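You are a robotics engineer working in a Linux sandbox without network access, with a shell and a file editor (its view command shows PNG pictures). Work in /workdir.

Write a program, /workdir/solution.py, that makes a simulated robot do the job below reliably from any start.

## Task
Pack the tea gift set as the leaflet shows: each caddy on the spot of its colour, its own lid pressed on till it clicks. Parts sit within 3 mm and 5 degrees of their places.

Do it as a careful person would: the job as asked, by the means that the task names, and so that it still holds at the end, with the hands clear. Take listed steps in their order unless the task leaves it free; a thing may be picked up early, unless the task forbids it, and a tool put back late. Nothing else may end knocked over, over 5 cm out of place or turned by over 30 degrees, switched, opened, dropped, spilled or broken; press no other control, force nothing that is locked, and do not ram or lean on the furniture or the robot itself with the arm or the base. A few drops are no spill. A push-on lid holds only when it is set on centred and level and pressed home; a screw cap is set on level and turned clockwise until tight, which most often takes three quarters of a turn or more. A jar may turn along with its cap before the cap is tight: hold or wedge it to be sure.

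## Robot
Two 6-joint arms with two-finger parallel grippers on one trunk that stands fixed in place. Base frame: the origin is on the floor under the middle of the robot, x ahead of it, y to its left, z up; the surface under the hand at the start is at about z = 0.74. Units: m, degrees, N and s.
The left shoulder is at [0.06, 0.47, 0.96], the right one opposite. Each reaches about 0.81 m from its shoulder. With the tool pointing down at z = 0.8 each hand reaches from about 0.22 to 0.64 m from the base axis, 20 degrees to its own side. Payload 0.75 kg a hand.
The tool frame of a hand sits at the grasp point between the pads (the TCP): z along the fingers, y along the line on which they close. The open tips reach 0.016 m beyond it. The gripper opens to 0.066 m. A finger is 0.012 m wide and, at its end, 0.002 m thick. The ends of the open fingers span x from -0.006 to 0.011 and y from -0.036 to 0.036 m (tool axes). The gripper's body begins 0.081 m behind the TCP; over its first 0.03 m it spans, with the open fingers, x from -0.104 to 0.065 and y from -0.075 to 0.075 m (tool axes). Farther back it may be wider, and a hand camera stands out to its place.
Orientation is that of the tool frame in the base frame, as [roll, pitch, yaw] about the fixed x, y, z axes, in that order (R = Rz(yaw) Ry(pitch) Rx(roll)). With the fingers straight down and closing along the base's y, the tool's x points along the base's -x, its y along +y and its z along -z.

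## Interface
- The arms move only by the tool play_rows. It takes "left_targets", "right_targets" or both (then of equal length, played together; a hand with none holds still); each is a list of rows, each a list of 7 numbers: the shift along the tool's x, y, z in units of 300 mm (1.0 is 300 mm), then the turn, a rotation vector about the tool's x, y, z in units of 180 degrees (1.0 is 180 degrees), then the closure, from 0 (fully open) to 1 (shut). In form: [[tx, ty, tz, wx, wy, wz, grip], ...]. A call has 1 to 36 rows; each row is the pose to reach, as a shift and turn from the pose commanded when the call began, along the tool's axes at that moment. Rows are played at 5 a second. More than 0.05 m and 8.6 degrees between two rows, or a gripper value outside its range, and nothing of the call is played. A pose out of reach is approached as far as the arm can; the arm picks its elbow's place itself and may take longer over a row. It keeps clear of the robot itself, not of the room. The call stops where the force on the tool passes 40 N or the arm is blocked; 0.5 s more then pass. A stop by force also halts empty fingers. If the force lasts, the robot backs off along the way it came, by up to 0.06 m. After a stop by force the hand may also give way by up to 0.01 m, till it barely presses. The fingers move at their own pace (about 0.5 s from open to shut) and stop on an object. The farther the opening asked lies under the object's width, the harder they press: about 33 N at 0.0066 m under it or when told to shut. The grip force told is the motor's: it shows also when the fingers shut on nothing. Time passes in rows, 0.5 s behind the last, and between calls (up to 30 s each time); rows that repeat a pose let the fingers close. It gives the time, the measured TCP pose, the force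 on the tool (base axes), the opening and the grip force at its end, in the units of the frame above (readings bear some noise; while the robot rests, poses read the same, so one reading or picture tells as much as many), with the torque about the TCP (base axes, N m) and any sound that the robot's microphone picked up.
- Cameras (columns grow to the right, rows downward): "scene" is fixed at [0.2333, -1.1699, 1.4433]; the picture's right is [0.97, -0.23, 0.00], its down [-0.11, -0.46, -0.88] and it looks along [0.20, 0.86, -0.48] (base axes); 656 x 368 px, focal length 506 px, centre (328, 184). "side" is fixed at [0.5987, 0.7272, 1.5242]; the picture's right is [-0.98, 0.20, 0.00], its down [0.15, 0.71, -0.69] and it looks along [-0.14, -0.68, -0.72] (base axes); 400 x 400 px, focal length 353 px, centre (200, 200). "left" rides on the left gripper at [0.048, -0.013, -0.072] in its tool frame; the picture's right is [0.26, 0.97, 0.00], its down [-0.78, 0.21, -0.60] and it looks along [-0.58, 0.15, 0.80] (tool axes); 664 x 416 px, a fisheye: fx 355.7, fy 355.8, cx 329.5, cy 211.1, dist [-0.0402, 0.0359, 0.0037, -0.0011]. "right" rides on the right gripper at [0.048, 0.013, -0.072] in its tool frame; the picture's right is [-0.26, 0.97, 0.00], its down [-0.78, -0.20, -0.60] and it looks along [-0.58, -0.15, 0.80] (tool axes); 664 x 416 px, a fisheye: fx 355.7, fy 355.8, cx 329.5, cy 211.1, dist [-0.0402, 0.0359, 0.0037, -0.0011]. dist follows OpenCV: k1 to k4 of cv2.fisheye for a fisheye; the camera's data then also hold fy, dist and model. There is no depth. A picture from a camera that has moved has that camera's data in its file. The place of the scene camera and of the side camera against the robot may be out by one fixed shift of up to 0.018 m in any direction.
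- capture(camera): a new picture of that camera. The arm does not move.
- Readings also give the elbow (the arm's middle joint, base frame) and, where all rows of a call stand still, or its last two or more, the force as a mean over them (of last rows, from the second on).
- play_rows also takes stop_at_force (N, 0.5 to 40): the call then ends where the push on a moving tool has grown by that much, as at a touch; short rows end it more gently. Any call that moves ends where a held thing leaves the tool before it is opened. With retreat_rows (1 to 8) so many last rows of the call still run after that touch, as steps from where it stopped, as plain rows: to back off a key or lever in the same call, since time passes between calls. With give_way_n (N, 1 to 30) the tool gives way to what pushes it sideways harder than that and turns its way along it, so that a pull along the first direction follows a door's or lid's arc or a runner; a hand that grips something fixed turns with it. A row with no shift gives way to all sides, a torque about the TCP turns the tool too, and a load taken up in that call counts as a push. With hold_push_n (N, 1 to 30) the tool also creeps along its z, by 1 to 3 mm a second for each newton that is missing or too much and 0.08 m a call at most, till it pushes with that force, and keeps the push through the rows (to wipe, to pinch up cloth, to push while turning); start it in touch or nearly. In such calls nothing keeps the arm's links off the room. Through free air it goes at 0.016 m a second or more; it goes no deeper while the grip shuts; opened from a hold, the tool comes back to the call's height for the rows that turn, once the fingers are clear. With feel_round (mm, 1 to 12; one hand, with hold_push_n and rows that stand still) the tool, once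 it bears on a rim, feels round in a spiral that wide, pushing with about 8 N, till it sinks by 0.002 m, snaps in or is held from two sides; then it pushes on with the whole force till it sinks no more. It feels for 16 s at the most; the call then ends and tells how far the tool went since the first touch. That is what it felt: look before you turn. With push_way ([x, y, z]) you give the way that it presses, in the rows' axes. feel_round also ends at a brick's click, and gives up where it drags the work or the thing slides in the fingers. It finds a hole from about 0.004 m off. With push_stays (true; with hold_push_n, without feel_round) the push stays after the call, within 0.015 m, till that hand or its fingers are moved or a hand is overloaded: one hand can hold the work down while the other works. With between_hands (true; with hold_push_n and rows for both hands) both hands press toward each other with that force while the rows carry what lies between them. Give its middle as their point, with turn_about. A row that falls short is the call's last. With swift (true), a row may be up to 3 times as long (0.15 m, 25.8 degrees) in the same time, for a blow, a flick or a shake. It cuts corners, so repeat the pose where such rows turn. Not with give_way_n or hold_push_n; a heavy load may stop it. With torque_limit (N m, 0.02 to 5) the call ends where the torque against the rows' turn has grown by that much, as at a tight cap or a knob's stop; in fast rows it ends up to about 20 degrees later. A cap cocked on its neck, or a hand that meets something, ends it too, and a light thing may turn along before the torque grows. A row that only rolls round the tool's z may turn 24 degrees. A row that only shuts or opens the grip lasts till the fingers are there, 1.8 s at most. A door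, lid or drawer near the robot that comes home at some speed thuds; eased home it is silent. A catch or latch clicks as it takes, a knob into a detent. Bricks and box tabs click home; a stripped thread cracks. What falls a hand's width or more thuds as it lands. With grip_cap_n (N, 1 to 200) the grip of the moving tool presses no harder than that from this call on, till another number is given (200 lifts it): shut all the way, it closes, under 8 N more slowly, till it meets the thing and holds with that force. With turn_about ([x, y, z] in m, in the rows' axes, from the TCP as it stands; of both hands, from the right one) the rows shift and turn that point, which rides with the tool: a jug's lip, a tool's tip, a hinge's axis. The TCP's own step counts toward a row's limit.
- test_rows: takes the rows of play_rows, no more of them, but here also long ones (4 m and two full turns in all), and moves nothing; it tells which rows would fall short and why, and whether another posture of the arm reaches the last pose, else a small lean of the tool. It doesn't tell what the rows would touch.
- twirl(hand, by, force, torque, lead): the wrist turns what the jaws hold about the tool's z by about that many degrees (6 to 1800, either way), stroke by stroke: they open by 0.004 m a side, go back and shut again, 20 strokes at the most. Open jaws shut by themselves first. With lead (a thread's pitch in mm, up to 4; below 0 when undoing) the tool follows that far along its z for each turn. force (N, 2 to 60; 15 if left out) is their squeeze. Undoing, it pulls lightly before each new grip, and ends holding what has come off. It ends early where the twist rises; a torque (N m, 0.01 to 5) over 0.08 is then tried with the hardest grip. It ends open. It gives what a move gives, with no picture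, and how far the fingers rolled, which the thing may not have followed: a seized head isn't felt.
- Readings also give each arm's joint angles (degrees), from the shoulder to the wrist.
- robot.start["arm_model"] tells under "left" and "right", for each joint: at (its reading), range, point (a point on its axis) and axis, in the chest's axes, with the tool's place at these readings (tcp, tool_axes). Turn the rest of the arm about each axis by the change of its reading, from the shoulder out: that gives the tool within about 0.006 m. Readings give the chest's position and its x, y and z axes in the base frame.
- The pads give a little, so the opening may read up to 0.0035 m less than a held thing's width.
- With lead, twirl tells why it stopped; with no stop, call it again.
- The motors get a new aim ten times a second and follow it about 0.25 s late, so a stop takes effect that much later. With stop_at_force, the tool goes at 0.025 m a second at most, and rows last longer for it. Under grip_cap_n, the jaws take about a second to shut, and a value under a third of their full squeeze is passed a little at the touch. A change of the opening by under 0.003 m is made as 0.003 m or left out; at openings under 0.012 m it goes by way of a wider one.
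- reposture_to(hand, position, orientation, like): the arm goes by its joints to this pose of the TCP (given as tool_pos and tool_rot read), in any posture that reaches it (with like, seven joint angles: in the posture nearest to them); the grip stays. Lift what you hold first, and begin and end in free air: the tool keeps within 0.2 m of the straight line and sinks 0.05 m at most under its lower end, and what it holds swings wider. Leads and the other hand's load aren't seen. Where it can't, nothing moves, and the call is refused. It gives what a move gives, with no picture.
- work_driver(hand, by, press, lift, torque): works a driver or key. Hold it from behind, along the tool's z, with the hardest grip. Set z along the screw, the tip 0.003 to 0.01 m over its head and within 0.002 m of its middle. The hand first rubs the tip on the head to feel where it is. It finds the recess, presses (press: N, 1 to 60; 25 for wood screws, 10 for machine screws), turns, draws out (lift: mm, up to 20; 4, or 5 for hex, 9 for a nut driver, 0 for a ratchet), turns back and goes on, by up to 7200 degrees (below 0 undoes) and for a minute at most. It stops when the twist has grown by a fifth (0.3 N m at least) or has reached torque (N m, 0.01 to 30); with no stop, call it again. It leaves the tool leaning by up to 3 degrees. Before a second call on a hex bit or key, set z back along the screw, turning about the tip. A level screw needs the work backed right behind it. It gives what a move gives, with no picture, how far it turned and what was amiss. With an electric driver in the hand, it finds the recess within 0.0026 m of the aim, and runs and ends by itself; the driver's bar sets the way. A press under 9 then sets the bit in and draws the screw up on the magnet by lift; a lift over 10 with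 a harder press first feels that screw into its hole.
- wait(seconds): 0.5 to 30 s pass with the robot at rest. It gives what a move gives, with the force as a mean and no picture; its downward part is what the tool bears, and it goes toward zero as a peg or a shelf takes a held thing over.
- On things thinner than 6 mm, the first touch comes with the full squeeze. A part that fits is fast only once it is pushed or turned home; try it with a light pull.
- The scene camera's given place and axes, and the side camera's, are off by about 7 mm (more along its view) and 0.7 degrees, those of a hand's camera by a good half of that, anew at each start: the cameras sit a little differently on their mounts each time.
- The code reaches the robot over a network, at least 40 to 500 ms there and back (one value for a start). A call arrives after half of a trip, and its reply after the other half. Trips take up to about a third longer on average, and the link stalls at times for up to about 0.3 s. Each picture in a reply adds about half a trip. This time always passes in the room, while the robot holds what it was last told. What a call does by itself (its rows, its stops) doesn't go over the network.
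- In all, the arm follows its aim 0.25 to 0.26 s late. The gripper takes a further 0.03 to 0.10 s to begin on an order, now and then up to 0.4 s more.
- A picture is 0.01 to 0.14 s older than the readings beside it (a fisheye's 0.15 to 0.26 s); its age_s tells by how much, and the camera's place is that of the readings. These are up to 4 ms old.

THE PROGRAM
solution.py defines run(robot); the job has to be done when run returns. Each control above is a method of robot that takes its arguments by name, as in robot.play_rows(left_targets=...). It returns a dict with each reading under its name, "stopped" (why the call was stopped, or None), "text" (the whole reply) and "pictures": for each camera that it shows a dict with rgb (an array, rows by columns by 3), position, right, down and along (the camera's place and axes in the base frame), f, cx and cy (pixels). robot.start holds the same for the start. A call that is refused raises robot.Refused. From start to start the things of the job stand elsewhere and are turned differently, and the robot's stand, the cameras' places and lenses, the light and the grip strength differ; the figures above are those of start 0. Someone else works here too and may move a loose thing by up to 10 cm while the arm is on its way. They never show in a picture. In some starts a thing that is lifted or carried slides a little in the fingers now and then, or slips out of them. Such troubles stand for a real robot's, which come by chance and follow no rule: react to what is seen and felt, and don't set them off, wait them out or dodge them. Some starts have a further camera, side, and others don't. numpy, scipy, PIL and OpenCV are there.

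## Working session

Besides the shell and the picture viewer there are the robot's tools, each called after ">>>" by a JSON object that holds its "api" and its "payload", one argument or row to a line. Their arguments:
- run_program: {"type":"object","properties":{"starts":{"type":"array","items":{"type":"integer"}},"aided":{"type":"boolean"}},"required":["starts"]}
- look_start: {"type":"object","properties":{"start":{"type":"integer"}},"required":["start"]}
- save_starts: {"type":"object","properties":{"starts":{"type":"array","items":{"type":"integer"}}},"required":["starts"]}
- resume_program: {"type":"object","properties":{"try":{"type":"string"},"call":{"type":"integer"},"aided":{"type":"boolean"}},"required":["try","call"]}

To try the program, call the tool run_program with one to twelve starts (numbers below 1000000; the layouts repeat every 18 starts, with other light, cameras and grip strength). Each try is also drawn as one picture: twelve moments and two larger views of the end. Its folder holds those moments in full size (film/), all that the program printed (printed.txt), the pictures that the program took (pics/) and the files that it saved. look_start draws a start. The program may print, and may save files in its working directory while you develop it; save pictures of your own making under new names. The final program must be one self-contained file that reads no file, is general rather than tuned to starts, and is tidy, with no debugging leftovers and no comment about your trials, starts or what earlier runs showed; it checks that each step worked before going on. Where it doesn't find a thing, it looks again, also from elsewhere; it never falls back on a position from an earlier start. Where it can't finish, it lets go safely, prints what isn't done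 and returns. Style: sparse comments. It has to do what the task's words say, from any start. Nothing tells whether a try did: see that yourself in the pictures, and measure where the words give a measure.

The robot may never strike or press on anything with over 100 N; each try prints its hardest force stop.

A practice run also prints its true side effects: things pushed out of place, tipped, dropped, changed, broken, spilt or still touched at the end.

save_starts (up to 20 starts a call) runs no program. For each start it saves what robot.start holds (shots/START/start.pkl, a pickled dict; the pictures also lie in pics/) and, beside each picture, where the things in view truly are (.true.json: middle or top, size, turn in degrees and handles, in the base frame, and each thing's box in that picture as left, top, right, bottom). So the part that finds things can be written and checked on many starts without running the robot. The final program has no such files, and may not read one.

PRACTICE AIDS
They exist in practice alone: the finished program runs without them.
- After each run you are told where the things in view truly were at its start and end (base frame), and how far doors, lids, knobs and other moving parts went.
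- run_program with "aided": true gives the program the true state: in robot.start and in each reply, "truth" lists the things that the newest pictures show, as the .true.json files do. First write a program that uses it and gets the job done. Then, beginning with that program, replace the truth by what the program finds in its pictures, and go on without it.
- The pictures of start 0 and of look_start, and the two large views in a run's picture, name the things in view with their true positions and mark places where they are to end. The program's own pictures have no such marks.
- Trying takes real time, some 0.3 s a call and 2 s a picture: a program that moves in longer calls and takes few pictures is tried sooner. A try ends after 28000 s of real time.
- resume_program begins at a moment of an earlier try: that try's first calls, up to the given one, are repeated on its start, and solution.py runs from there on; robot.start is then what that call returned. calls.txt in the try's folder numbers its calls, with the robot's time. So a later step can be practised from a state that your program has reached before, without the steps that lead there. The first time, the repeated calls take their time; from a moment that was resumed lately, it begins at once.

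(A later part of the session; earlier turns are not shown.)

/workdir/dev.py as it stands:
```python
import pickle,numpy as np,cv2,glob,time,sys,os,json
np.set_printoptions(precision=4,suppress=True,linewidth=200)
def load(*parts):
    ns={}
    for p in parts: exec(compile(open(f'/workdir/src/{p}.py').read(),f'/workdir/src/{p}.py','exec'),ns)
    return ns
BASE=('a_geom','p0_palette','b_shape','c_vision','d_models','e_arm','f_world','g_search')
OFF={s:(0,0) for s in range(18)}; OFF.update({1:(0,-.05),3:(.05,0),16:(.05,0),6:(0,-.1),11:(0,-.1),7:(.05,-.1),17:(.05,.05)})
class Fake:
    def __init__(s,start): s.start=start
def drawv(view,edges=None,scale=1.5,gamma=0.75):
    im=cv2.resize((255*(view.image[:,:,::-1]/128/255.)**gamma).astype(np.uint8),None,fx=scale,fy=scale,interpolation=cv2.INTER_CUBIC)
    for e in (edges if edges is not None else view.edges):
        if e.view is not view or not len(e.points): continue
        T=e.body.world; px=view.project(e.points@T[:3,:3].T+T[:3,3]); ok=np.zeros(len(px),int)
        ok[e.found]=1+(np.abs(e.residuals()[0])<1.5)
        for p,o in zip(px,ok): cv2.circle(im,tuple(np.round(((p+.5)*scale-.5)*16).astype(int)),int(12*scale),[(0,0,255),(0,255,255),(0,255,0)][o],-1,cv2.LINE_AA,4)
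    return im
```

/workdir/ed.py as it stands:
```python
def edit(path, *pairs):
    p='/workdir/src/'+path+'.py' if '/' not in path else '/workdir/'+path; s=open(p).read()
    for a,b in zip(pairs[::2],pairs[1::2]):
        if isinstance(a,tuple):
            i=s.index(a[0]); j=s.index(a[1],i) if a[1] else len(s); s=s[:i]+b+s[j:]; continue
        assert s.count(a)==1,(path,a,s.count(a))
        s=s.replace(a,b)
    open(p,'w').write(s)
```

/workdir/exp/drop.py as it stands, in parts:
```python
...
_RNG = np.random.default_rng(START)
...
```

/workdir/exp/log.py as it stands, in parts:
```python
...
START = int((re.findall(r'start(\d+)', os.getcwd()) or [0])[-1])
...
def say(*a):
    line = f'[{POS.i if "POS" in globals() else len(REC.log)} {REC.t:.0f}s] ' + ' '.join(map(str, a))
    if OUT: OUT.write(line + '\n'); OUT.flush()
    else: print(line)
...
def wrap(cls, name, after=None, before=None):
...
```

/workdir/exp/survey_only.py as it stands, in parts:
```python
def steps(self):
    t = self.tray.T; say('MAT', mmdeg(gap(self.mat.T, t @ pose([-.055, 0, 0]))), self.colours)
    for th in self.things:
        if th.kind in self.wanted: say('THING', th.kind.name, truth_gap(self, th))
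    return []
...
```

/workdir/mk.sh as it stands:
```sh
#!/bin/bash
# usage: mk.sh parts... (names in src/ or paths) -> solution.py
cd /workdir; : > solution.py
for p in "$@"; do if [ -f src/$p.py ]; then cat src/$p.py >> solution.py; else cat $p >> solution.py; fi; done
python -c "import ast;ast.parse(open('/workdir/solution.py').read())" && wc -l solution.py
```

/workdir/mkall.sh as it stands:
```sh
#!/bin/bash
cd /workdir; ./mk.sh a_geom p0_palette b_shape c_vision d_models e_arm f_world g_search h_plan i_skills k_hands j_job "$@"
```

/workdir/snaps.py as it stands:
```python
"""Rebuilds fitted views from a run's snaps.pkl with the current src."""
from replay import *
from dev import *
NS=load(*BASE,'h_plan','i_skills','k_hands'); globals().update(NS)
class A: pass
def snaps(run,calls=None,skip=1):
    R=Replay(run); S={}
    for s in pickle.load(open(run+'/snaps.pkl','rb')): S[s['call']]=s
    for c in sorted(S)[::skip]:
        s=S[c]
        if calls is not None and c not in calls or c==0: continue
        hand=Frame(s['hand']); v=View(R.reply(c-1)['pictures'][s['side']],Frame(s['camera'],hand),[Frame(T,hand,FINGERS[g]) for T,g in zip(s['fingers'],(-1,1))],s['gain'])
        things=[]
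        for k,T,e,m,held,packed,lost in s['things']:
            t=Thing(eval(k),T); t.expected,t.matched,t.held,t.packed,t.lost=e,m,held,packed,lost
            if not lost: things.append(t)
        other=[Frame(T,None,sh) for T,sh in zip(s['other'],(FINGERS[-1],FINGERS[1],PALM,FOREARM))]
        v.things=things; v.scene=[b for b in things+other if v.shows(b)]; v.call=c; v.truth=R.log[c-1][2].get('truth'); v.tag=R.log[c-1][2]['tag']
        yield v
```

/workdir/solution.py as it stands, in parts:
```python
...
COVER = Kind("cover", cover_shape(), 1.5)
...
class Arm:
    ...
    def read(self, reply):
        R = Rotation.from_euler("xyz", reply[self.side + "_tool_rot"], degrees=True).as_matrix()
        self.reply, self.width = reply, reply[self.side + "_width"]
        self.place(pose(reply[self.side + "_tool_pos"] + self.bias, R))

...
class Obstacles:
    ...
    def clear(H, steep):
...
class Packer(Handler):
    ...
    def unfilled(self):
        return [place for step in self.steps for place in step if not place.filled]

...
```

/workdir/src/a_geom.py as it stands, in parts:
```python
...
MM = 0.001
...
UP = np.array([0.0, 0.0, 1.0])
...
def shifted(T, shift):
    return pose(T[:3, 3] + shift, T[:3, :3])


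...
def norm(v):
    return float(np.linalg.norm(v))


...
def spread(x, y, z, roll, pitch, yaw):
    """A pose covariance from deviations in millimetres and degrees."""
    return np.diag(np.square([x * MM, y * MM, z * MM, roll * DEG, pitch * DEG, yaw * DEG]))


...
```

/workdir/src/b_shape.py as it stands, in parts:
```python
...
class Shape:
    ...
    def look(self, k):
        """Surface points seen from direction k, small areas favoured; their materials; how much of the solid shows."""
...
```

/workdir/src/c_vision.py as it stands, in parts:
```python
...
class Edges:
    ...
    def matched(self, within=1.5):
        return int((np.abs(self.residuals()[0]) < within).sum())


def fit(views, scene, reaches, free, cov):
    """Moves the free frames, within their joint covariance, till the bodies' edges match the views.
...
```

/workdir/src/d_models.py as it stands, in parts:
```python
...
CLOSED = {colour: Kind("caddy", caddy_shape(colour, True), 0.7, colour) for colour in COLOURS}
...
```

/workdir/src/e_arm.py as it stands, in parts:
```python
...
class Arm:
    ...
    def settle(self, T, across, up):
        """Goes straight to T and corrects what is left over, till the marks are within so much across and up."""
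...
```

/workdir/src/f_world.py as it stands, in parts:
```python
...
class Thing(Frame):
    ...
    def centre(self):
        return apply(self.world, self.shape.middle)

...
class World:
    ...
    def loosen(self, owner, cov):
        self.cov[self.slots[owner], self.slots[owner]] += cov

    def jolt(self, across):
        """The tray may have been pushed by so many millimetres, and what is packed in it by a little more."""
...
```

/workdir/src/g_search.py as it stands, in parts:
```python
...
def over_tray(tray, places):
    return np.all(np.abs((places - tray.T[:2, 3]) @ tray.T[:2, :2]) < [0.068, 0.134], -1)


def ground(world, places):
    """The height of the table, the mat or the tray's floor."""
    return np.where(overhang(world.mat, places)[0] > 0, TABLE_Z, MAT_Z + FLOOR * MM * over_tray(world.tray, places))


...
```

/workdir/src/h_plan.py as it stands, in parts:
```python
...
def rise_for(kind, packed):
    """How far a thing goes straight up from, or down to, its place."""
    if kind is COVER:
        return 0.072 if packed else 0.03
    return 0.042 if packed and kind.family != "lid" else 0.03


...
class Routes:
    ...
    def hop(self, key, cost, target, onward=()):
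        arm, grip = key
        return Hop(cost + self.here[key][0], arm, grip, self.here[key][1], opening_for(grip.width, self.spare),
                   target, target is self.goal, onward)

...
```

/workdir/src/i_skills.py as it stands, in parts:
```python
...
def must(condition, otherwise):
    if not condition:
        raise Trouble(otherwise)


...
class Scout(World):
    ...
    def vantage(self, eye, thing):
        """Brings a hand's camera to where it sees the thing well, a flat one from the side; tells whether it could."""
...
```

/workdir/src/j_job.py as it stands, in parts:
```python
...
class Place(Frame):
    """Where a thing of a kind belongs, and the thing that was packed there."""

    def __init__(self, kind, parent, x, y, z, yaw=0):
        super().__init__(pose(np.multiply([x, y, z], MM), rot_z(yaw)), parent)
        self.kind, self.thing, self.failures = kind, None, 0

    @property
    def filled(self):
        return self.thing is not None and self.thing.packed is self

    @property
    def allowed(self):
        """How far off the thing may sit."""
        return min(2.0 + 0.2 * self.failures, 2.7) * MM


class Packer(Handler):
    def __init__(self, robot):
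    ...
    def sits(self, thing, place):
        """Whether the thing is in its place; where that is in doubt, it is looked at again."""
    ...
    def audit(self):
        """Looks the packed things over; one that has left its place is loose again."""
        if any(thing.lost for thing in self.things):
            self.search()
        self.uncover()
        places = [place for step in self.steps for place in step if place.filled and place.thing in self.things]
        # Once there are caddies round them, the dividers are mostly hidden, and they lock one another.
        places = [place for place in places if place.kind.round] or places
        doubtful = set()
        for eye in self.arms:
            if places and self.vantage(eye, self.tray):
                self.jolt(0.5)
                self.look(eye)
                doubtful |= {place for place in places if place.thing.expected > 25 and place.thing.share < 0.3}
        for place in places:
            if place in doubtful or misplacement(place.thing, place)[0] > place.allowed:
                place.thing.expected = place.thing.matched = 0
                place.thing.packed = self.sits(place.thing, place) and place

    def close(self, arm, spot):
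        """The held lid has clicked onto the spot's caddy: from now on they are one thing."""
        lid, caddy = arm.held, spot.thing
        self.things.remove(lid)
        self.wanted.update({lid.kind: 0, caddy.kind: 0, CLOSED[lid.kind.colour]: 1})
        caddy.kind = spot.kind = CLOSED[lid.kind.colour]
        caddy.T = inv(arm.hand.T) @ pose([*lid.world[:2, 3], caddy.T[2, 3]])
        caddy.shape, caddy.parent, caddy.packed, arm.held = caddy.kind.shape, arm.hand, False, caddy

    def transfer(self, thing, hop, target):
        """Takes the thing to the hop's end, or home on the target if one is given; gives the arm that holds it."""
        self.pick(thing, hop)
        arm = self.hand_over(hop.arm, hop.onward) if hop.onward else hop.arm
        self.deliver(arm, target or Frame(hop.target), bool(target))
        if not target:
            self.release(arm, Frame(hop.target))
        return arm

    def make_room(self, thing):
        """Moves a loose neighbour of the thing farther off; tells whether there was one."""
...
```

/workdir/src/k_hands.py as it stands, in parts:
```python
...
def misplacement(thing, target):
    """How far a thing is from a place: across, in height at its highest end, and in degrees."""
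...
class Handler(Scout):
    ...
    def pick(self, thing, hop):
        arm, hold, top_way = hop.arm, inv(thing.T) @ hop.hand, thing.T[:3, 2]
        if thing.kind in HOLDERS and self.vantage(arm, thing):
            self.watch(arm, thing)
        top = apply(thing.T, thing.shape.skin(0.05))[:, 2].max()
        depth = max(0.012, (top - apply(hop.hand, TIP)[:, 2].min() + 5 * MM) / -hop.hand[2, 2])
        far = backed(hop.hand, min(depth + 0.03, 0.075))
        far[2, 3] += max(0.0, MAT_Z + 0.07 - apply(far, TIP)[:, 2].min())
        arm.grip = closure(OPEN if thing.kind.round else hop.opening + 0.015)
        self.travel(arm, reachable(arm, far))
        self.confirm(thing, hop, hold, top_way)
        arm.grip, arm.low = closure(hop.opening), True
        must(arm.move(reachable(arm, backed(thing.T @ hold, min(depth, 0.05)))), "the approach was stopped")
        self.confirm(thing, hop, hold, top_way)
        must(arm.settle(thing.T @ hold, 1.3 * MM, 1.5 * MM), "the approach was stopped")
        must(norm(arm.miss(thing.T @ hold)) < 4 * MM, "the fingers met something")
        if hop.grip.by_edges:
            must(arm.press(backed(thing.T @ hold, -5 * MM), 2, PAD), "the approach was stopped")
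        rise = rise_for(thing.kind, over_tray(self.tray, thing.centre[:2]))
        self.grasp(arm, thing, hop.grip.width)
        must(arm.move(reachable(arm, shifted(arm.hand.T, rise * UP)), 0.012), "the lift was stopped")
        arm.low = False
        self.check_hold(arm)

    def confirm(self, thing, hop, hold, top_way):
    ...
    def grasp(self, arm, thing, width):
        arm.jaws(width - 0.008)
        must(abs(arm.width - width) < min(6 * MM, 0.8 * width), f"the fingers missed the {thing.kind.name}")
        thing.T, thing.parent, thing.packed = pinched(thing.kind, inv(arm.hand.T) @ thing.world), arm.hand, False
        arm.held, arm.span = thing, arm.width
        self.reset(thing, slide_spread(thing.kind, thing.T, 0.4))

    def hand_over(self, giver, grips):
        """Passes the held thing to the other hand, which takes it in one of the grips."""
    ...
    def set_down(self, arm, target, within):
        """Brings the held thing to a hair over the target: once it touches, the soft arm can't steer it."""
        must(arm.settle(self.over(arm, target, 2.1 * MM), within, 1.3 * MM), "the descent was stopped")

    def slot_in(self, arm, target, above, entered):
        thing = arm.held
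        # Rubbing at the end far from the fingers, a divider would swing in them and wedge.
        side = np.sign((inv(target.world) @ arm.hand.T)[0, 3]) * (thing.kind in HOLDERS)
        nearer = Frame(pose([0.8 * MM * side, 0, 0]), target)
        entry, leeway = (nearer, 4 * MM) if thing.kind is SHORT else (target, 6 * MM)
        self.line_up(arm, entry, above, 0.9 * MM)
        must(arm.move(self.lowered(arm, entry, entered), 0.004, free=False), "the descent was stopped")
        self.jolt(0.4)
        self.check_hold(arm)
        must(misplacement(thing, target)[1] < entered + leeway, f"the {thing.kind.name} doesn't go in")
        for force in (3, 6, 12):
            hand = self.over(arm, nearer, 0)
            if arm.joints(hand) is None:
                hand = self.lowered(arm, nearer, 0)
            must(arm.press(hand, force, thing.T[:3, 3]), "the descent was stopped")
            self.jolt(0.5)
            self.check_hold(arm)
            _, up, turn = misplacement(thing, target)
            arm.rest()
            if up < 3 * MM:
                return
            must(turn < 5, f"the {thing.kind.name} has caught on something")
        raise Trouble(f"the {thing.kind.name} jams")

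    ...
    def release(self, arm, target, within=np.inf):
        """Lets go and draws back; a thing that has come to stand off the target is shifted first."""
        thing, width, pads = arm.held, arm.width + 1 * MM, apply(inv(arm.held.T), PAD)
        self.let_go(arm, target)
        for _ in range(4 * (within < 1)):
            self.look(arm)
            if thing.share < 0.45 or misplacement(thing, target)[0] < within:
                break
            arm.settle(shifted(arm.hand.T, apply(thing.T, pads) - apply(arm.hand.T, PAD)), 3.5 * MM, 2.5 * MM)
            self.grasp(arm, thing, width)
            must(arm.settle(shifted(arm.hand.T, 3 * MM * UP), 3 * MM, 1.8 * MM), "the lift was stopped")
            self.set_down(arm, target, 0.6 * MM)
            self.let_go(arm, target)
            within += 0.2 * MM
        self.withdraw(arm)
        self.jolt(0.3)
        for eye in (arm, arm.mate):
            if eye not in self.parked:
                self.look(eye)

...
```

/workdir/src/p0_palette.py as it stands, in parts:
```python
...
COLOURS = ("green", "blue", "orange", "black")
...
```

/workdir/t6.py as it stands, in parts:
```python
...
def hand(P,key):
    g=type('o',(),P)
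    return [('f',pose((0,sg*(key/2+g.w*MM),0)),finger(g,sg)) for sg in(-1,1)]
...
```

```bash
cd /workdir; cat > t86.py <<'EOF'
"""does the audit notice a caddy that has been pushed?"""
from snaps import *
import sys
np.set_printoptions(precision=1,suppress=True,linewidth=220)
rng=np.random.default_rng(0); RES=collections.defaultdict(list)
for run in sys.argv[1:]:
    log=pickle.load(open(run+'/calls.pkl','rb'))[1]; S=pickle.load(open(run+'/snaps.pkl','rb'))
    calls=[s['call'] for s in S if log[s['call']-1][2]['tag'][-1]=='audit'][-2:]
    V=list(snaps(run,calls))
    for colour in COLOURS:
        ths=[[t for t in v.things if t.kind is CLOSED[colour]][0] for v in V]
        true=ths[1].T.copy()
        for d in (0,2.0,3.5):
          for k in range(1 if d==0 else 2):
            a=rng.uniform(0,6.28); off=d*MM*np.array([np.cos(a),np.sin(a),0])
            for sd in (0.6,1.5,2.5):
                T=shifted(true,off); cov=spread(sd,sd,.15,.1,.1,1); sh=[]
                for v,th in zip(V,ths):
                    if th not in v.scene: continue
                    th.T=T; err=math.sqrt(np.trace(cov[:3,:3])+3*(.4*MM)**2)
                    reach=float(np.clip(2*err*356/(norm(th.centre-v.eye)-.02),4,40))
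                    e,c=fit([v],v.scene,{th:reach},[th],cov); e=e[0]
                    if e.matched()>=.3*e.expected: T,cov=th.T,c
                    sh.append(e.expected>25 and e.matched()/(e.expected+5)<.3)
                RES[d,sd].append((norm((T-true)[:2,3])/MM,any(sh)))
for k,v in RES.items():
    v=np.array(v); ok=v[:,1]==0
    print(k,len(v),'flagged',v[:,1].mean().round(2),'left over (unflagged) pct',np.percentile(v[ok,0],[50,90,100]))
EOF
export OMP_NUM_THREADS=1; timeout 570 python t86.py runs/033_start4075 runs/033_start5016 runs/033_start5017 runs/033_start5020 runs/033_start5021 runs/033_start5029 runs/032_start5005 runs/032_start5007 2>&1 | tail -12
```

```text
(0, 0.6) 32 flagged 0.0 left over (unflagged) pct [0.1 0.2 0.4]
(0, 1.5) 32 flagged 0.0 left over (unflagged) pct [0.2 0.3 0.6]
(0, 2.5) 32 flagged 0.0 left over (unflagged) pct [0.2 0.5 4.4]
(2.0, 0.6) 64 flagged 0.0 left over (unflagged) pct [0.5 1.  1.2]
(2.0, 1.5) 64 flagged 0.0 left over (unflagged) pct [0.2 0.4 0.7]
(2.0, 2.5) 64 flagged 0.0 left over (unflagged) pct [0.2 0.5 5.4]
(3.5, 0.6) 64 flagged 0.0 left over (unflagged) pct [0.9 2.3 3.1]
(3.5, 1.5) 64 flagged 0.0 left over (unflagged) pct [0.2 0.6 5.5]
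(3.5, 2.5) 64 flagged 0.0 left over (unflagged) pct [0.2 0.5 6.3]
```

```bash
cd /workdir; python - <<'EOF'
from ed import edit
edit('j_job',
'''    @property
    def allowed(self):
        """How far off the thing may sit."""
        return min(2.0 + 0.2 * self.failures, 2.7) * MM
''','''    @property
    def allowed(self):
        """How far off the thing may sit."""
        return min(1.9 + 0.2 * self.failures, 2.7) * MM

    @property
    def occupied(self):
        """Whether the thing is packed here, or stands so near that it may pass."""
        thing = self.thing
        return self.filled or not (thing.packed or thing.lost) and misplacement(thing, self)[0] < self.allowed
''',
('''        places = [place for step in self.steps for place in step if place.filled and''','''    def close(self'''),
'''        places = [place for step in self.steps for place in step if place.thing in self.things and place.occupied]
        # Once there are caddies round them, the dividers are mostly hidden, and they lock one another.
        places = [place for place in places if place.kind.round] or places
        doubtful = {place for place in places if not place.filled}
        for place in places:
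            self.loosen(place.thing, place.kind.round * spread(1.1, 1.1, 0, 0, 0, 0))
        for eye in self.arms:
            if places and self.vantage(eye, self.tray):
                self.jolt(0.5)
                self.look(eye)
                doubtful |= {place for place in places if place.thing.expected > 25 and place.thing.share < 0.3}
        for place in places:
            if place in doubtful or misplacement(place.thing, place)[0] > place.allowed:
                place.thing.expected = place.thing.matched = 0
                place.thing.packed = self.sits(place.thing, place) and place
                place.failures += not place.filled

''',
'''        self.pick(thing, hop)
        arm = self.hand_over(hop.arm, hop.onward) if hop.onward else hop.arm
''','''        self.pick(thing, hop)
        nearly = target and thing.kind.family in ("caddy", "cup") and misplacement(thing, target)
        if nearly and norm(nearly[:2]) < 9 * MM and nearly[2] < 4:
            self.shift(hop.arm, target)
            return hop.arm
        self.lift(hop.arm)
        arm = self.hand_over(hop.arm, hop.onward) if hop.onward else hop.arm
''')
edit('k_hands',
'''        rise = rise_for(thing.kind, over_tray(self.tray, thing.centre[:2]))
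        self.grasp(arm, thing, hop.grip.width)
        must(arm.move''','''        self.grasp(arm, thing, hop.grip.width)

    def lift(self, arm):
        rise = rise_for(arm.held.kind, over_tray(self.tray, arm.held.centre[:2]))
        must(arm.move''',
'''    def slot_in(self''','''    def shift(self, arm, target):
        """Moves what has just been gripped a little way to the target, barely off the ground."""
        must(arm.settle(shifted(arm.hand.T, 3 * MM * UP), 3 * MM, 1.8 * MM), "the lift was stopped")
        self.set_down(arm, target, 0.6 * MM)

    def slot_in(self''',
'''            must(arm.settle(shifted(arm.hand.T, 3 * MM * UP), 3 * MM, 1.8 * MM), "the lift was stopped")
            self.set_down(arm, target, 0.6 * MM)
            self.let_go''','''            self.shift(arm, target)
            self.let_go''')
EOF
cat exp/drop.py
```

```text
# ---- dev only: lets go of chosen things in transit, to practise picking them up again
_K = (START // 18) % 10 if 900 <= START < 2000 or 4000 <= START < 5000 else -1
if 4000 <= START < 5000:
    _ENDED = set()
    def _ends_only(r, b, res, *a):
        ends = {k: v for k, v in r.here.items() if abs(k[1].T[2, 1]) > .99}
        if r.thing.kind.round and ends and r.thing not in _ENDED: r.here = ends; say('DROP ends only', len(ends))
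    wrap(Routes, '__init__', after=_ends_only)
    wrap(Handler, 'pick', after=lambda w, b, r, th, hop: abs(hop.grip.T[2, 1]) > .99 and _ENDED.add(th))
_RNG = np.random.default_rng(START)
_STEPS = {0: [0], 1: [2, 3], 2: [4], 3: [5], 4: [0, 1, 2], 5: [0, 1, 4], 6: [0, 1], 7: [2, 3], 8: [4]}.get(_K, range(6))
_PLAN = {0: {'long divider': [0]}, 6: {'short divider': [0, 2]},  1: {'lid': [0, 2, 4], 'caddy': [2]}, 2: {'cup': [0, 3, 6]}, 3: {'cover': [0, 2]},
         4: {'caddy': [0, 2, 5]}, 9: {'cover': [0]}, 5: {'cup': [0, 3]}}.get(_K, {})
_COUNT, _ARMED = collections.Counter(), []
_FLIP = {7: ['lid'], 8: ['cup']}.get(_K, [])
_grips = grips_for
def grips_for(kind, tumbled=False):
    G = _grips(kind, tumbled)
    for g in G:
        if _FLIP and kind.family == _FLIP[0]: g.cost = abs(180 - tilt_of(g.T) - 47) / 10 + 3 * (g.T[0, 2] < 0)
    return G
def _flip_pose(w, arm):
    P, room = free_places(w, arm.held); P = P[room > .04]; O = []; ob = Obstacles(w.standing()); skin = hand_skin(OPEN)
    for _ in range(120000):
        T = arm.true(_RNG.uniform(LIMITS[:, 0] + .05, LIMITS[:, 1] - .05) * [.5, 1, 1, 1, 1, 1])
        if T[2, 3] < MAT_Z + .16 and tilt_of(T @ arm.held.T) > 112 and np.linalg.norm(P[:, :2] - T[:2, 3], axis=1).min() < .025 and ob.slack(T, *skin) > .01: O.append((T[2, 3] - tilt_of(T @ arm.held.T) / 1000, T))
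    say('flip poses', len(O))
    return next((T for _, T in sorted(O, key=lambda o: o[0]) if way_to(arm, T, w.obstacles(arm))), None)
def _trim(w, b, r):
    w.steps = [w.steps[k] for k in _STEPS]
    if _K in (7, 8): w.steps = [[s[START % 4]] for s in w.steps]
wrap(Packer, 'read_tray', after=_trim)
def _arm_drop(w, arm, target, rise):
    f = arm.held.kind.family
    if _FLIP and f == _FLIP[0]:
        _FLIP.clear()
        T = _flip_pose(w, arm)
        if T is not None:
            w.travel(arm, T); say('DROP flipped', tilt_of(arm.held.world)); arm.jaws(OPEN); arm.jaws(OPEN); must(False, 'dev drop')
    if _COUNT[f] in _PLAN.get(f, []): _ARMED[:] = [arm]
    _COUNT[f] += 1
wrap(Handler, 'carry', before=_arm_drop)
_getattr = Rec.__getattr__
def _dropping(s, n):
    call = _getattr(s, n)
    if n != 'play_rows' or not _ARMED: return call
    def play(**k):
        arm = _ARMED[0]; key = arm.side + '_targets'
        if key not in k or not arm.held: return call(**k)
        _ARMED.clear(); rows = k[key]; r = int(_RNG.integers(5, max(6, min(20, len(rows) - 3))))
        if _K == 9: r = int(_RNG.integers(len(rows) - 13, len(rows) - 4))
        rows = [row[:6] + [closure(arm.width + 0.012) if i >= r else row[6]] for i, row in enumerate(rows[:r + 3])]
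        rep = call(**{key: rows}); say('DROP', arm.held.kind.name, 'row', r, 'of', len(k[key]), 'at', (np.array(rep[arm.side + '_tool_pos']) * 1e3).round())
        s.log[-1][2]['stopped'] = 'dev drop'
        return {**rep, 'stopped': 'dev drop'}
    return play
Rec.__getattr__ = _dropping
wrap(Handler, 'hand_over', before=lambda w, g, grips: say('HAND OVER', g.held.kind.name), after=lambda w, b, r, *a: say(' handed over'))
wrap(Handler, 'set_aside', before=lambda w, a: say('SET ASIDE', a.held.kind.name))
wrap(Packer, 'make_room', before=lambda w, th: say('MAKE ROOM', th.kind.name))
wrap(Scout, 'discover', after=lambda w, b, r, *a, **k: say(' truth', [(t['name'][:9], *np.round(np.array(t['centre']) * 1e3).astype(int).tolist(), t['tilt']) for t in REC.truth or [] if t['tilt'] > 25 and 'lid' in t['name'] or t['tilt'] > 3 and 'div' in t['name'] or t['tilt'] > 25]))
if 3000 <= START < 3100:
    _WHEN = [('long divider', 0), ('short divider', 1), ('caddy', 2), ('lid', 1), ('cup', 2), ('cover', 0)][START % 6]
    _SEEN = collections.Counter()
    def _shift_belief(w, arm, target, rise):
        f = arm.held.kind.family
        if (f, _SEEN[f]) == _WHEN:
            a = _RNG.uniform(0, 6.3); d = _RNG.uniform(.012, .03 if START % 6 > 1 else .08); move = pose([d * math.cos(a), d * math.sin(a), 0])
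            for t in w.things:
                if t is w.tray or t.packed: t.T = move @ t.T
            say('DROP belief shifted', (move[:2, 3] * 1e3).round())
        _SEEN[f] += 1
    wrap(Handler, 'carry', before=_shift_belief)
```

```bash
cd /workdir; cat >> exp/drop.py <<'EOF'
if 3100 <= START < 3200:
    _HOMES = {}
    def _offset_places(w, b, r):
        for place in w.steps[2] + w.steps[4][::2]:
            a = _RNG.uniform(0, 6.3); _HOMES[place] = place.T
            place.T = shifted(place.T, _RNG.uniform(2.8, 4) * MM * np.array([math.cos(a), math.sin(a), 0]))
    def _restore_places(w):
        if _HOMES and [p.kind for p in w.unfilled()] == [COVER]:
            for place, T in _HOMES.items(): place.T = T
            _HOMES.clear(); say('DROP places restored')
    wrap(Packer, 'read_tray', after=_offset_places)
    wrap(Packer, 'audit', before=_restore_places)
EOF
./mkall.sh exp/log.py exp/drop.py; python -c "import ast;ast.parse(open('solution.py').read())"
```

```text
2693 solution.py
```

>>> {"api": "run_program", "payload": {
  "starts": [3117,3103,3112,3113,3102,3114,3121,3135],
  "aided": true
}}

```text
start 3117: the program ran to its end; ended at 1870 s after 736 calls; force stops 0; side effects: none; picture: runs/034_start3117/film.png
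truly, at the start (base frame, m): long divider middle [0.535, -0.22, 0.765], turned 0.0 degrees; short divider middle [0.38, -0.02, 0.765], turned -90.0 degrees; short divider middle [0.42, -0.02, 0.765], turned -90.0 degrees; short divider middle [0.46, -0.02, 0.765], turned -90.0 degrees; green tea caddy middle [0.692, 0.453, 0.773], turned -26.0 degrees; tea cup middle [0.764, 0.34, 0.763], turned -106.0 degrees; blue tea caddy middle [0.605, 0.446, 0.774], turned -66.0 degrees; tea cup middle [0.642, 0.176, 0.773], turned 141.0 degrees; orange tea caddy middle [0.491, 0.296, 0.778], turned 14.0 degrees; tea cup middle [0.36, 0.16, 0.773], turned -115.0 degrees; black tea caddy middle [0.574, 0.275, 0.778], turned -62.0 degrees; tea cup middle [0.377, 0.263, 0.773], turned 159.0 degrees; case cover middle [0.527, -0.434, 0.803], turned -74.0 degrees; green caddy lid middle [0.657, 0.262, 0.756], turned 3.0 degrees; blue caddy lid middle [0.442, 0.107, 0.756], turned -39.0 degrees; orange caddy lid middle [0.468, 0.399, 0.756], turned 165.0 degrees
truly, at the end (base frame, m): long divider middle [0.588, -0.021, 0.773], turned 90.0 degrees; short divider middle [0.588, -0.087, 0.773], turned 180.0 degrees; short divider middle [0.588, 0.045, 0.773], turned 0.0 degrees; short divider middle [0.588, -0.021, 0.773], turned 180.0 degrees; green tea caddy middle [0.623, 0.077, 0.786], turned -87.0 degrees; tea cup middle [0.556, -0.12, 0.781], turned 98.0 degrees; blue tea caddy middle [0.622, 0.013, 0.786], turned 159.0 degrees; tea cup middle [0.557, 0.012, 0.781], turned 126.0 degrees; orange tea caddy middle [0.622, -0.053, 0.786], turned -31.0 degrees; tea cup middle [0.556, -0.054, 0.781], turned -130.0 degrees; black tea caddy middle [0.621, -0.12, 0.786], turned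 -108.0 degrees; tea cup middle [0.556, 0.078, 0.781], turned 115.0 degrees; case cover middle [0.588, -0.022, 0.811], turned 90.0 degrees; green caddy lid middle [0.623, 0.077, 0.812], turned 4.0 degrees; blue caddy lid middle [0.622, 0.013, 0.812], turned -128.0 degrees; orange caddy lid middle [0.622, -0.053, 0.812], turned 105.0 degrees

start 3103: the program ran to its end; ended at 1457 s after 684 calls; force stops 0; side effects: none; picture: runs/034_start3103/film.png
truly, at the start (base frame, m): long divider middle [0.535, -0.32, 0.765], turned 0.0 degrees; short divider middle [0.38, -0.12, 0.765], turned -90.0 degrees; short divider middle [0.42, -0.12, 0.765], turned -90.0 degrees; short divider middle [0.46, -0.12, 0.765], turned -90.0 degrees; green tea caddy middle [0.655, 0.18, 0.778], turned -90.0 degrees; tea cup middle [0.667, 0.08, 0.773], turned 178.0 degrees; blue tea caddy middle [0.647, 0.344, 0.775], turned -85.0 degrees; tea cup middle [0.575, 0.095, 0.773], turned -90.0 degrees; orange tea caddy middle [0.469, 0.016, 0.778], turned 156.0 degrees; tea cup middle [0.443, 0.108, 0.773], turned -90.0 degrees; black tea caddy middle [0.357, 0.191, 0.778], turned 90.0 degrees; tea cup middle [0.366, 0.086, 0.773], turned -36.0 degrees; case cover middle [0.587, -0.532, 0.803], turned 113.0 degrees; green caddy lid middle [0.692, 0.262, 0.756], turned -159.0 degrees; blue caddy lid middle [0.546, 0.235, 0.756], turned 57.0 degrees; orange caddy lid middle [0.471, 0.254, 0.756], turned 7.0 degrees
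truly, at the end (base frame, m): long divider middle [0.589, -0.12, 0.773], turned 90.0 degrees; short divider middle [0.589, -0.186, 0.773], turned 180.0 degrees; short divider middle [0.589, -0.12, 0.773], turned 180.0 degrees; short divider middle [0.588, -0.054, 0.773], turned -180.0 degrees; green tea caddy middle [0.622, -0.021, 0.786], turned -150.0 degrees; tea cup middle [0.556, -0.088, 0.781], turned -137.0 degrees; blue tea caddy middle [0.622, -0.086, 0.786], turned -130.0 degrees; tea cup middle [0.557, -0.022, 0.781], turned -104.0 degrees; orange tea caddy middle [0.623, -0.152, 0.786], turned 157.0 degrees; tea cup middle [0.556, -0.153, 0.781], turned -105.0 degrees; black tea caddy middle [0.623, -0.219, 0.786], turned 76.0 degrees; tea cup middle [0.557, -0.219, 0.781], turned -141.0 degrees; case cover middle [0.59, -0.12, 0.811], turned -90.0 degrees; green caddy lid middle [0.622, -0.021, 0.812], turned 157.0 degrees; blue caddy lid middle [0.622, -0.086, 0.812], turned 42.0 degrees; orange caddy lid middle [0.623, -0.152, 0.812], turned -22.0 degrees

start 3112: the program ran to its end; ended at 1861 s after 709 calls; force stops 0; side effects: none; picture: runs/034_start3112/film.png
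truly, at the start (base frame, m): long divider middle [0.535, -0.22, 0.765], turned 0.0 degrees; short divider middle [0.38, -0.02, 0.765], turned -90.0 degrees; short divider middle [0.42, -0.02, 0.765], turned -90.0 degrees; short divider middle [0.46, -0.02, 0.765], turned -90.0 degrees; green tea caddy middle [0.688, 0.271, 0.778], turned -74.0 degrees; tea cup middle [0.575, 0.317, 0.773], turned -65.0 degrees; blue tea caddy middle [0.554, 0.446, 0.774], turned -139.0 degrees; tea cup middle [0.693, 0.166, 0.773], turned 19.0 degrees; orange tea caddy middle [0.486, 0.205, 0.778], turned -95.0 degrees; tea cup middle [0.407, 0.123, 0.773], turned 32.0 degrees; black tea caddy middle [0.641, 0.448, 0.774], turned 34.0 degrees; tea cup middle [0.399, 0.243, 0.773], turned -140.0 degrees; case cover middle [0.538, -0.4, 0.803], turned 172.0 degrees; green caddy lid middle [0.655, 0.365, 0.756], turned 90.0 degrees; blue caddy lid middle [0.383, 0.435, 0.755], turned 96.0 degrees; orange caddy lid middle [0.493, 0.335, 0.756], turned 128.0 degrees
truly, at the end (base frame, m): long divider middle [0.586, -0.021, 0.773], turned 89.0 degrees; short divider middle [0.585, -0.087, 0.773], turned 179.0 degrees; short divider middle [0.587, 0.045, 0.773], turned -1.0 degrees; short divider middle [0.586, -0.021, 0.773], turned 179.0 degrees; green tea caddy middle [0.618, 0.079, 0.786], turned 58.0 degrees; tea cup middle [0.575, 0.317, 0.773], turned -65.0 degrees; blue tea caddy middle [0.618, 0.013, 0.786], turned -108.0 degrees; tea cup middle [0.693, 0.165, 0.773], turned 17.0 degrees; orange tea caddy middle [0.621, -0.053, 0.786], turned -125.0 degrees; tea cup middle [0.407, 0.123, 0.773], turned 32.0 degrees; black tea caddy middle [0.182, 0.02, 0.07], turned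 -167.0 degrees; tea cup middle [0.399, 0.243, 0.773], turned -140.0 degrees; case cover middle [0.538, -0.4, 0.803], turned 172.0 degrees; green caddy lid middle [0.655, 0.365, 0.756], turned 90.0 degrees; blue caddy lid middle [0.383, 0.436, 0.754], turned 96.0 degrees; orange caddy lid middle [0.493, 0.335, 0.756], turned 128.0 degrees
Stopped: the black caddy is not to be seen. Not packed: black caddy, green lid, blue lid, orange lid, black lid, cup, cup, cup, cup, cover.

start 3113: the program ran to its end; ended at 1887 s after 799 calls; force stops 0; side effects: none; picture: runs/034_start3113/film.png
truly, at the start (base frame, m): long divider middle [0.535, -0.17, 0.765], turned 0.0 degrees; short divider middle [0.38, 0.03, 0.765], turned -90.0 degrees; short divider middle [0.42, 0.03, 0.765], turned -90.0 degrees; short divider middle [0.46, 0.03, 0.765], turned -90.0 degrees; green tea caddy middle [0.535, 0.245, 0.778], turned -110.0 degrees; tea cup middle [0.669, 0.286, 0.773], turned -15.0 degrees; blue tea caddy middle [0.575, 0.33, 0.778], turned -90.0 degrees; tea cup middle [0.368, 0.166, 0.773], turned 103.0 degrees; orange tea caddy middle [0.483, 0.323, 0.778], turned -162.0 degrees; tea cup middle [0.471, 0.532, 0.764], turned 179.0 degrees; black tea caddy middle [0.363, 0.356, 0.778], turned 161.0 degrees; tea cup middle [0.415, 0.245, 0.773], turned -90.0 degrees; case cover middle [0.507, -0.379, 0.803], turned -136.0 degrees; green caddy lid middle [0.594, 0.423, 0.756], turned 71.0 degrees; blue caddy lid middle [0.696, 0.486, 0.753], turned -35.0 degrees; orange caddy lid middle [0.506, 0.405, 0.756], turned 58.0 degrees
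truly, at the end (base frame, m): long divider middle [0.589, 0.029, 0.773], turned 90.0 degrees; short divider middle [0.59, 0.095, 0.773], turned 0.0 degrees; short divider middle [0.589, -0.037, 0.773], turned -180.0 degrees; short divider middle [0.589, 0.029, 0.773], turned 0.0 degrees; green tea caddy middle [0.623, 0.128, 0.786], turned -113.0 degrees; tea cup middle [0.557, -0.069, 0.781], turned -70.0 degrees; blue tea caddy middle [0.623, 0.062, 0.786], turned -90.0 degrees; tea cup middle [0.557, -0.005, 0.781], turned 13.0 degrees; orange tea caddy middle [0.624, -0.004, 0.786], turned 78.0 degrees; tea cup middle [0.556, 0.128, 0.781], turned -138.0 degrees; black tea caddy middle [0.623, -0.07, 0.786], turned 115.0 degrees; tea cup middle [0.557, 0.062, 0.781], turned -120.0 degrees; case cover middle [0.589, 0.028, 0.811], turned -90.0 degrees; green caddy lid middle [0.623, 0.128, 0.812], turned 72.0 degrees; blue caddy lid middle [0.623, 0.062, 0.812], turned -97.0 degrees; orange caddy lid middle [0.624, -0.004, 0.812], turned -61.0 degrees

start 3102: the program ran to its end; ended at 1493 s after 757 calls; force stops 0; side effects: none; picture: runs/034_start3102/film.png
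truly, at the start (base frame, m): long divider middle [0.485, -0.32, 0.765], turned 0.0 degrees; short divider middle [0.33, -0.12, 0.765], turned -90.0 degrees; short divider middle [0.37, -0.12, 0.765], turned -90.0 degrees; short divider middle [0.41, -0.12, 0.765], turned -90.0 degrees; green tea caddy middle [0.531, 0.121, 0.778], turned 15.0 degrees; tea cup middle [0.634, 0.095, 0.773], turned 38.0 degrees; blue tea caddy middle [0.528, 0.345, 0.775], turned 176.0 degrees; tea cup middle [0.618, 0.35, 0.765], turned -116.0 degrees; orange tea caddy middle [0.405, -0.011, 0.778], turned -6.0 degrees; tea cup middle [0.445, 0.095, 0.773], turned -90.0 degrees; black tea caddy middle [0.335, 0.124, 0.778], turned 39.0 degrees; tea cup middle [0.333, 0.051, 0.773], turned -4.0 degrees; case cover middle [0.45, -0.524, 0.803], turned 33.0 degrees; green caddy lid middle [0.661, 0.19, 0.756], turned 169.0 degrees; blue caddy lid middle [0.349, 0.214, 0.756], turned 155.0 degrees; orange caddy lid middle [0.49, 0.198, 0.756], turned 160.0 degrees
truly, at the end (base frame, m): long divider middle [0.539, -0.12, 0.773], turned 90.0 degrees; short divider middle [0.539, -0.186, 0.773], turned 180.0 degrees; short divider middle [0.539, -0.12, 0.773], turned 180.0 degrees; short divider middle [0.539, -0.054, 0.773], turned 180.0 degrees; green tea caddy middle [0.572, -0.022, 0.786], turned 75.0 degrees; tea cup middle [0.507, -0.153, 0.781], turned 24.0 degrees; blue tea caddy middle [0.572, -0.087, 0.786], turned 101.0 degrees; tea cup middle [0.506, -0.219, 0.781], turned 80.0 degrees; orange tea caddy middle [0.572, -0.152, 0.786], turned -4.0 degrees; tea cup middle [0.507, -0.022, 0.781], turned -89.0 degrees; black tea caddy middle [0.574, -0.218, 0.786], turned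 24.0 degrees; tea cup middle [0.507, -0.088, 0.781], turned -18.0 degrees; case cover middle [0.54, -0.121, 0.811], turned 90.0 degrees; green caddy lid middle [0.572, -0.022, 0.812], turned 169.0 degrees; blue caddy lid middle [0.572, -0.087, 0.812], turned 110.0 degrees; orange caddy lid middle [0.572, -0.152, 0.812], turned 101.0 degrees

start 3114: the program ran to its end; ended at 1670 s after 787 calls; force stops 0; side effects: none; picture: runs/034_start3114/film.png
truly, at the start (base frame, m): long divider middle [0.485, -0.22, 0.765], turned 0.0 degrees; short divider middle [0.33, -0.02, 0.765], turned -90.0 degrees; short divider middle [0.37, -0.02, 0.765], turned -90.0 degrees; short divider middle [0.41, -0.02, 0.765], turned -90.0 degrees; green tea caddy middle [0.518, 0.427, 0.778], turned -141.0 degrees; tea cup middle [0.639, 0.237, 0.773], turned 40.0 degrees; blue tea caddy middle [0.525, 0.28, 0.778], turned -90.0 degrees; tea cup middle [0.525, 0.195, 0.773], turned -90.0 degrees; orange tea caddy middle [0.619, 0.444, 0.775], turned 30.0 degrees; tea cup middle [0.431, 0.208, 0.773], turned 61.0 degrees; black tea caddy middle [0.423, 0.378, 0.778], turned -74.0 degrees; tea cup middle [0.31, 0.414, 0.773], turned 24.0 degrees; case cover middle [0.487, -0.41, 0.803], turned -1.0 degrees; green caddy lid middle [0.597, 0.329, 0.756], turned 73.0 degrees; blue caddy lid middle [0.325, 0.342, 0.756], turned -86.0 degrees; orange caddy lid middle [0.355, 0.186, 0.756], turned -81.0 degrees
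truly, at the end (base frame, m): long divider middle [0.539, -0.02, 0.773], turned 90.0 degrees; short divider middle [0.538, -0.086, 0.773], turned 180.0 degrees; short divider middle [0.538, 0.047, 0.773], turned 0.0 degrees; short divider middle [0.538, -0.02, 0.773], turned 180.0 degrees; green tea caddy middle [0.572, 0.079, 0.786], turned 108.0 degrees; tea cup middle [0.506, 0.079, 0.781], turned 10.0 degrees; blue tea caddy middle [0.572, 0.013, 0.786], turned -150.0 degrees; tea cup middle [0.506, 0.013, 0.781], turned -120.0 degrees; orange tea caddy middle [0.573, -0.052, 0.786], turned -65.0 degrees; tea cup middle [0.507, -0.052, 0.781], turned 16.0 degrees; black tea caddy middle [0.572, -0.119, 0.786], turned -134.0 degrees; tea cup middle [0.506, -0.119, 0.781], turned -36.0 degrees; case cover middle [0.54, -0.019, 0.811], turned 90.0 degrees; green caddy lid middle [0.572, 0.079, 0.812], turned 58.0 degrees; blue caddy lid middle [0.572, 0.013, 0.812], turned -175.0 degrees; orange caddy lid middle [0.573, -0.052, 0.812], turned -175.0 degrees

start 3121: the program ran to its end; ended at 1526 s after 701 calls; force stops 0; side effects: none; picture: runs/034_start3121/film.png
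truly, at the start (base frame, m): long divider middle [0.535, -0.32, 0.765], turned 0.0 degrees; short divider middle [0.38, -0.12, 0.765], turned -90.0 degrees; short divider middle [0.42, -0.12, 0.765], turned -90.0 degrees; short divider middle [0.46, -0.12, 0.765], turned -90.0 degrees; green tea caddy middle [0.655, 0.18, 0.778], turned -90.0 degrees; tea cup middle [0.667, 0.08, 0.773], turned 178.0 degrees; blue tea caddy middle [0.647, 0.344, 0.775], turned -85.0 degrees; tea cup middle [0.575, 0.095, 0.773], turned -90.0 degrees; orange tea caddy middle [0.469, 0.016, 0.778], turned 156.0 degrees; tea cup middle [0.443, 0.108, 0.773], turned -90.0 degrees; black tea caddy middle [0.357, 0.191, 0.778], turned 90.0 degrees; tea cup middle [0.366, 0.086, 0.773], turned -36.0 degrees; case cover middle [0.587, -0.532, 0.803], turned 113.0 degrees; green caddy lid middle [0.692, 0.262, 0.756], turned -159.0 degrees; blue caddy lid middle [0.546, 0.235, 0.756], turned 57.0 degrees; orange caddy lid middle [0.471, 0.254, 0.756], turned 7.0 degrees
truly, at the end (base frame, m): long divider middle [0.588, -0.121, 0.773], turned 90.0 degrees; short divider middle [0.588, -0.187, 0.773], turned 180.0 degrees; short divider middle [0.588, -0.121, 0.773], turned 180.0 degrees; short divider middle [0.588, -0.055, 0.773], turned 180.0 degrees; green tea caddy middle [0.622, -0.022, 0.786], turned -135.0 degrees; tea cup middle [0.557, -0.086, 0.781], turned 179.0 degrees; blue tea caddy middle [0.622, -0.086, 0.786], turned -130.0 degrees; tea cup middle [0.556, -0.023, 0.781], turned -105.0 degrees; orange tea caddy middle [0.622, -0.153, 0.786], turned 156.0 degrees; tea cup middle [0.556, -0.154, 0.781], turned -104.0 degrees; black tea caddy middle [0.621, -0.22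, 0.786], turned 75.0 degrees; tea cup middle [0.556, -0.219, 0.781], turned -142.0 degrees; case cover middle [0.588, -0.121, 0.811], turned -90.0 degrees; green caddy lid middle [0.622, -0.022, 0.812], turned 156.0 degrees; blue caddy lid middle [0.622, -0.086, 0.812], turned 27.0 degrees; orange caddy lid middle [0.622, -0.153, 0.812], turned -23.0 degrees

start 3135: the program ran to its end; ended at 1661 s after 812 calls; force stops 0; side effects: none; picture: runs/034_start3135/film.png
truly, at the start (base frame, m): long divider middle [0.535, -0.22, 0.765], turned 0.0 degrees; short divider middle [0.38, -0.02, 0.765], turned -90.0 degrees; short divider middle [0.42, -0.02, 0.765], turned -90.0 degrees; short divider middle [0.46, -0.02, 0.765], turned -90.0 degrees; green tea caddy middle [0.692, 0.453, 0.773], turned -26.0 degrees; tea cup middle [0.764, 0.34, 0.763], turned -106.0 degrees; blue tea caddy middle [0.605, 0.446, 0.774], turned -66.0 degrees; tea cup middle [0.642, 0.176, 0.773], turned 141.0 degrees; orange tea caddy middle [0.491, 0.296, 0.778], turned 14.0 degrees; tea cup middle [0.36, 0.16, 0.773], turned -115.0 degrees; black tea caddy middle [0.574, 0.275, 0.778], turned -62.0 degrees; tea cup middle [0.377, 0.263, 0.773], turned 159.0 degrees; case cover middle [0.527, -0.434, 0.803], turned -74.0 degrees; green caddy lid middle [0.657, 0.262, 0.756], turned 3.0 degrees; blue caddy lid middle [0.442, 0.107, 0.756], turned -39.0 degrees; orange caddy lid middle [0.468, 0.399, 0.756], turned 165.0 degrees
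truly, at the end (base frame, m): long divider middle [0.589, -0.02, 0.773], turned 90.0 degrees; short divider middle [0.589, -0.086, 0.773], turned 180.0 degrees; short divider middle [0.589, 0.046, 0.773], turned 0.0 degrees; short divider middle [0.589, -0.02, 0.773], turned 180.0 degrees; green tea caddy middle [0.623, 0.078, 0.786], turned -87.0 degrees; tea cup middle [0.557, -0.119, 0.781], turned 112.0 degrees; blue tea caddy middle [0.622, 0.013, 0.786], turned 159.0 degrees; tea cup middle [0.557, 0.013, 0.781], turned 125.0 degrees; orange tea caddy middle [0.624, -0.053, 0.786], turned -30.0 degrees; tea cup middle [0.557, -0.053, 0.781], turned -130.0 degrees; black tea caddy middle [0.624, -0.118, 0.786], turned -107.0 degrees; tea cup middle [0.557, 0.078, 0.781], turned 115.0 degrees; case cover middle [0.589, -0.021, 0.811], turned 90.0 degrees; green caddy lid middle [0.623, 0.078, 0.812], turned 3.0 degrees; blue caddy lid middle [0.622, 0.013, 0.812], turned -113.0 degrees; orange caddy lid middle [0.624, -0.053, 0.812], turned 107.0 degrees
```

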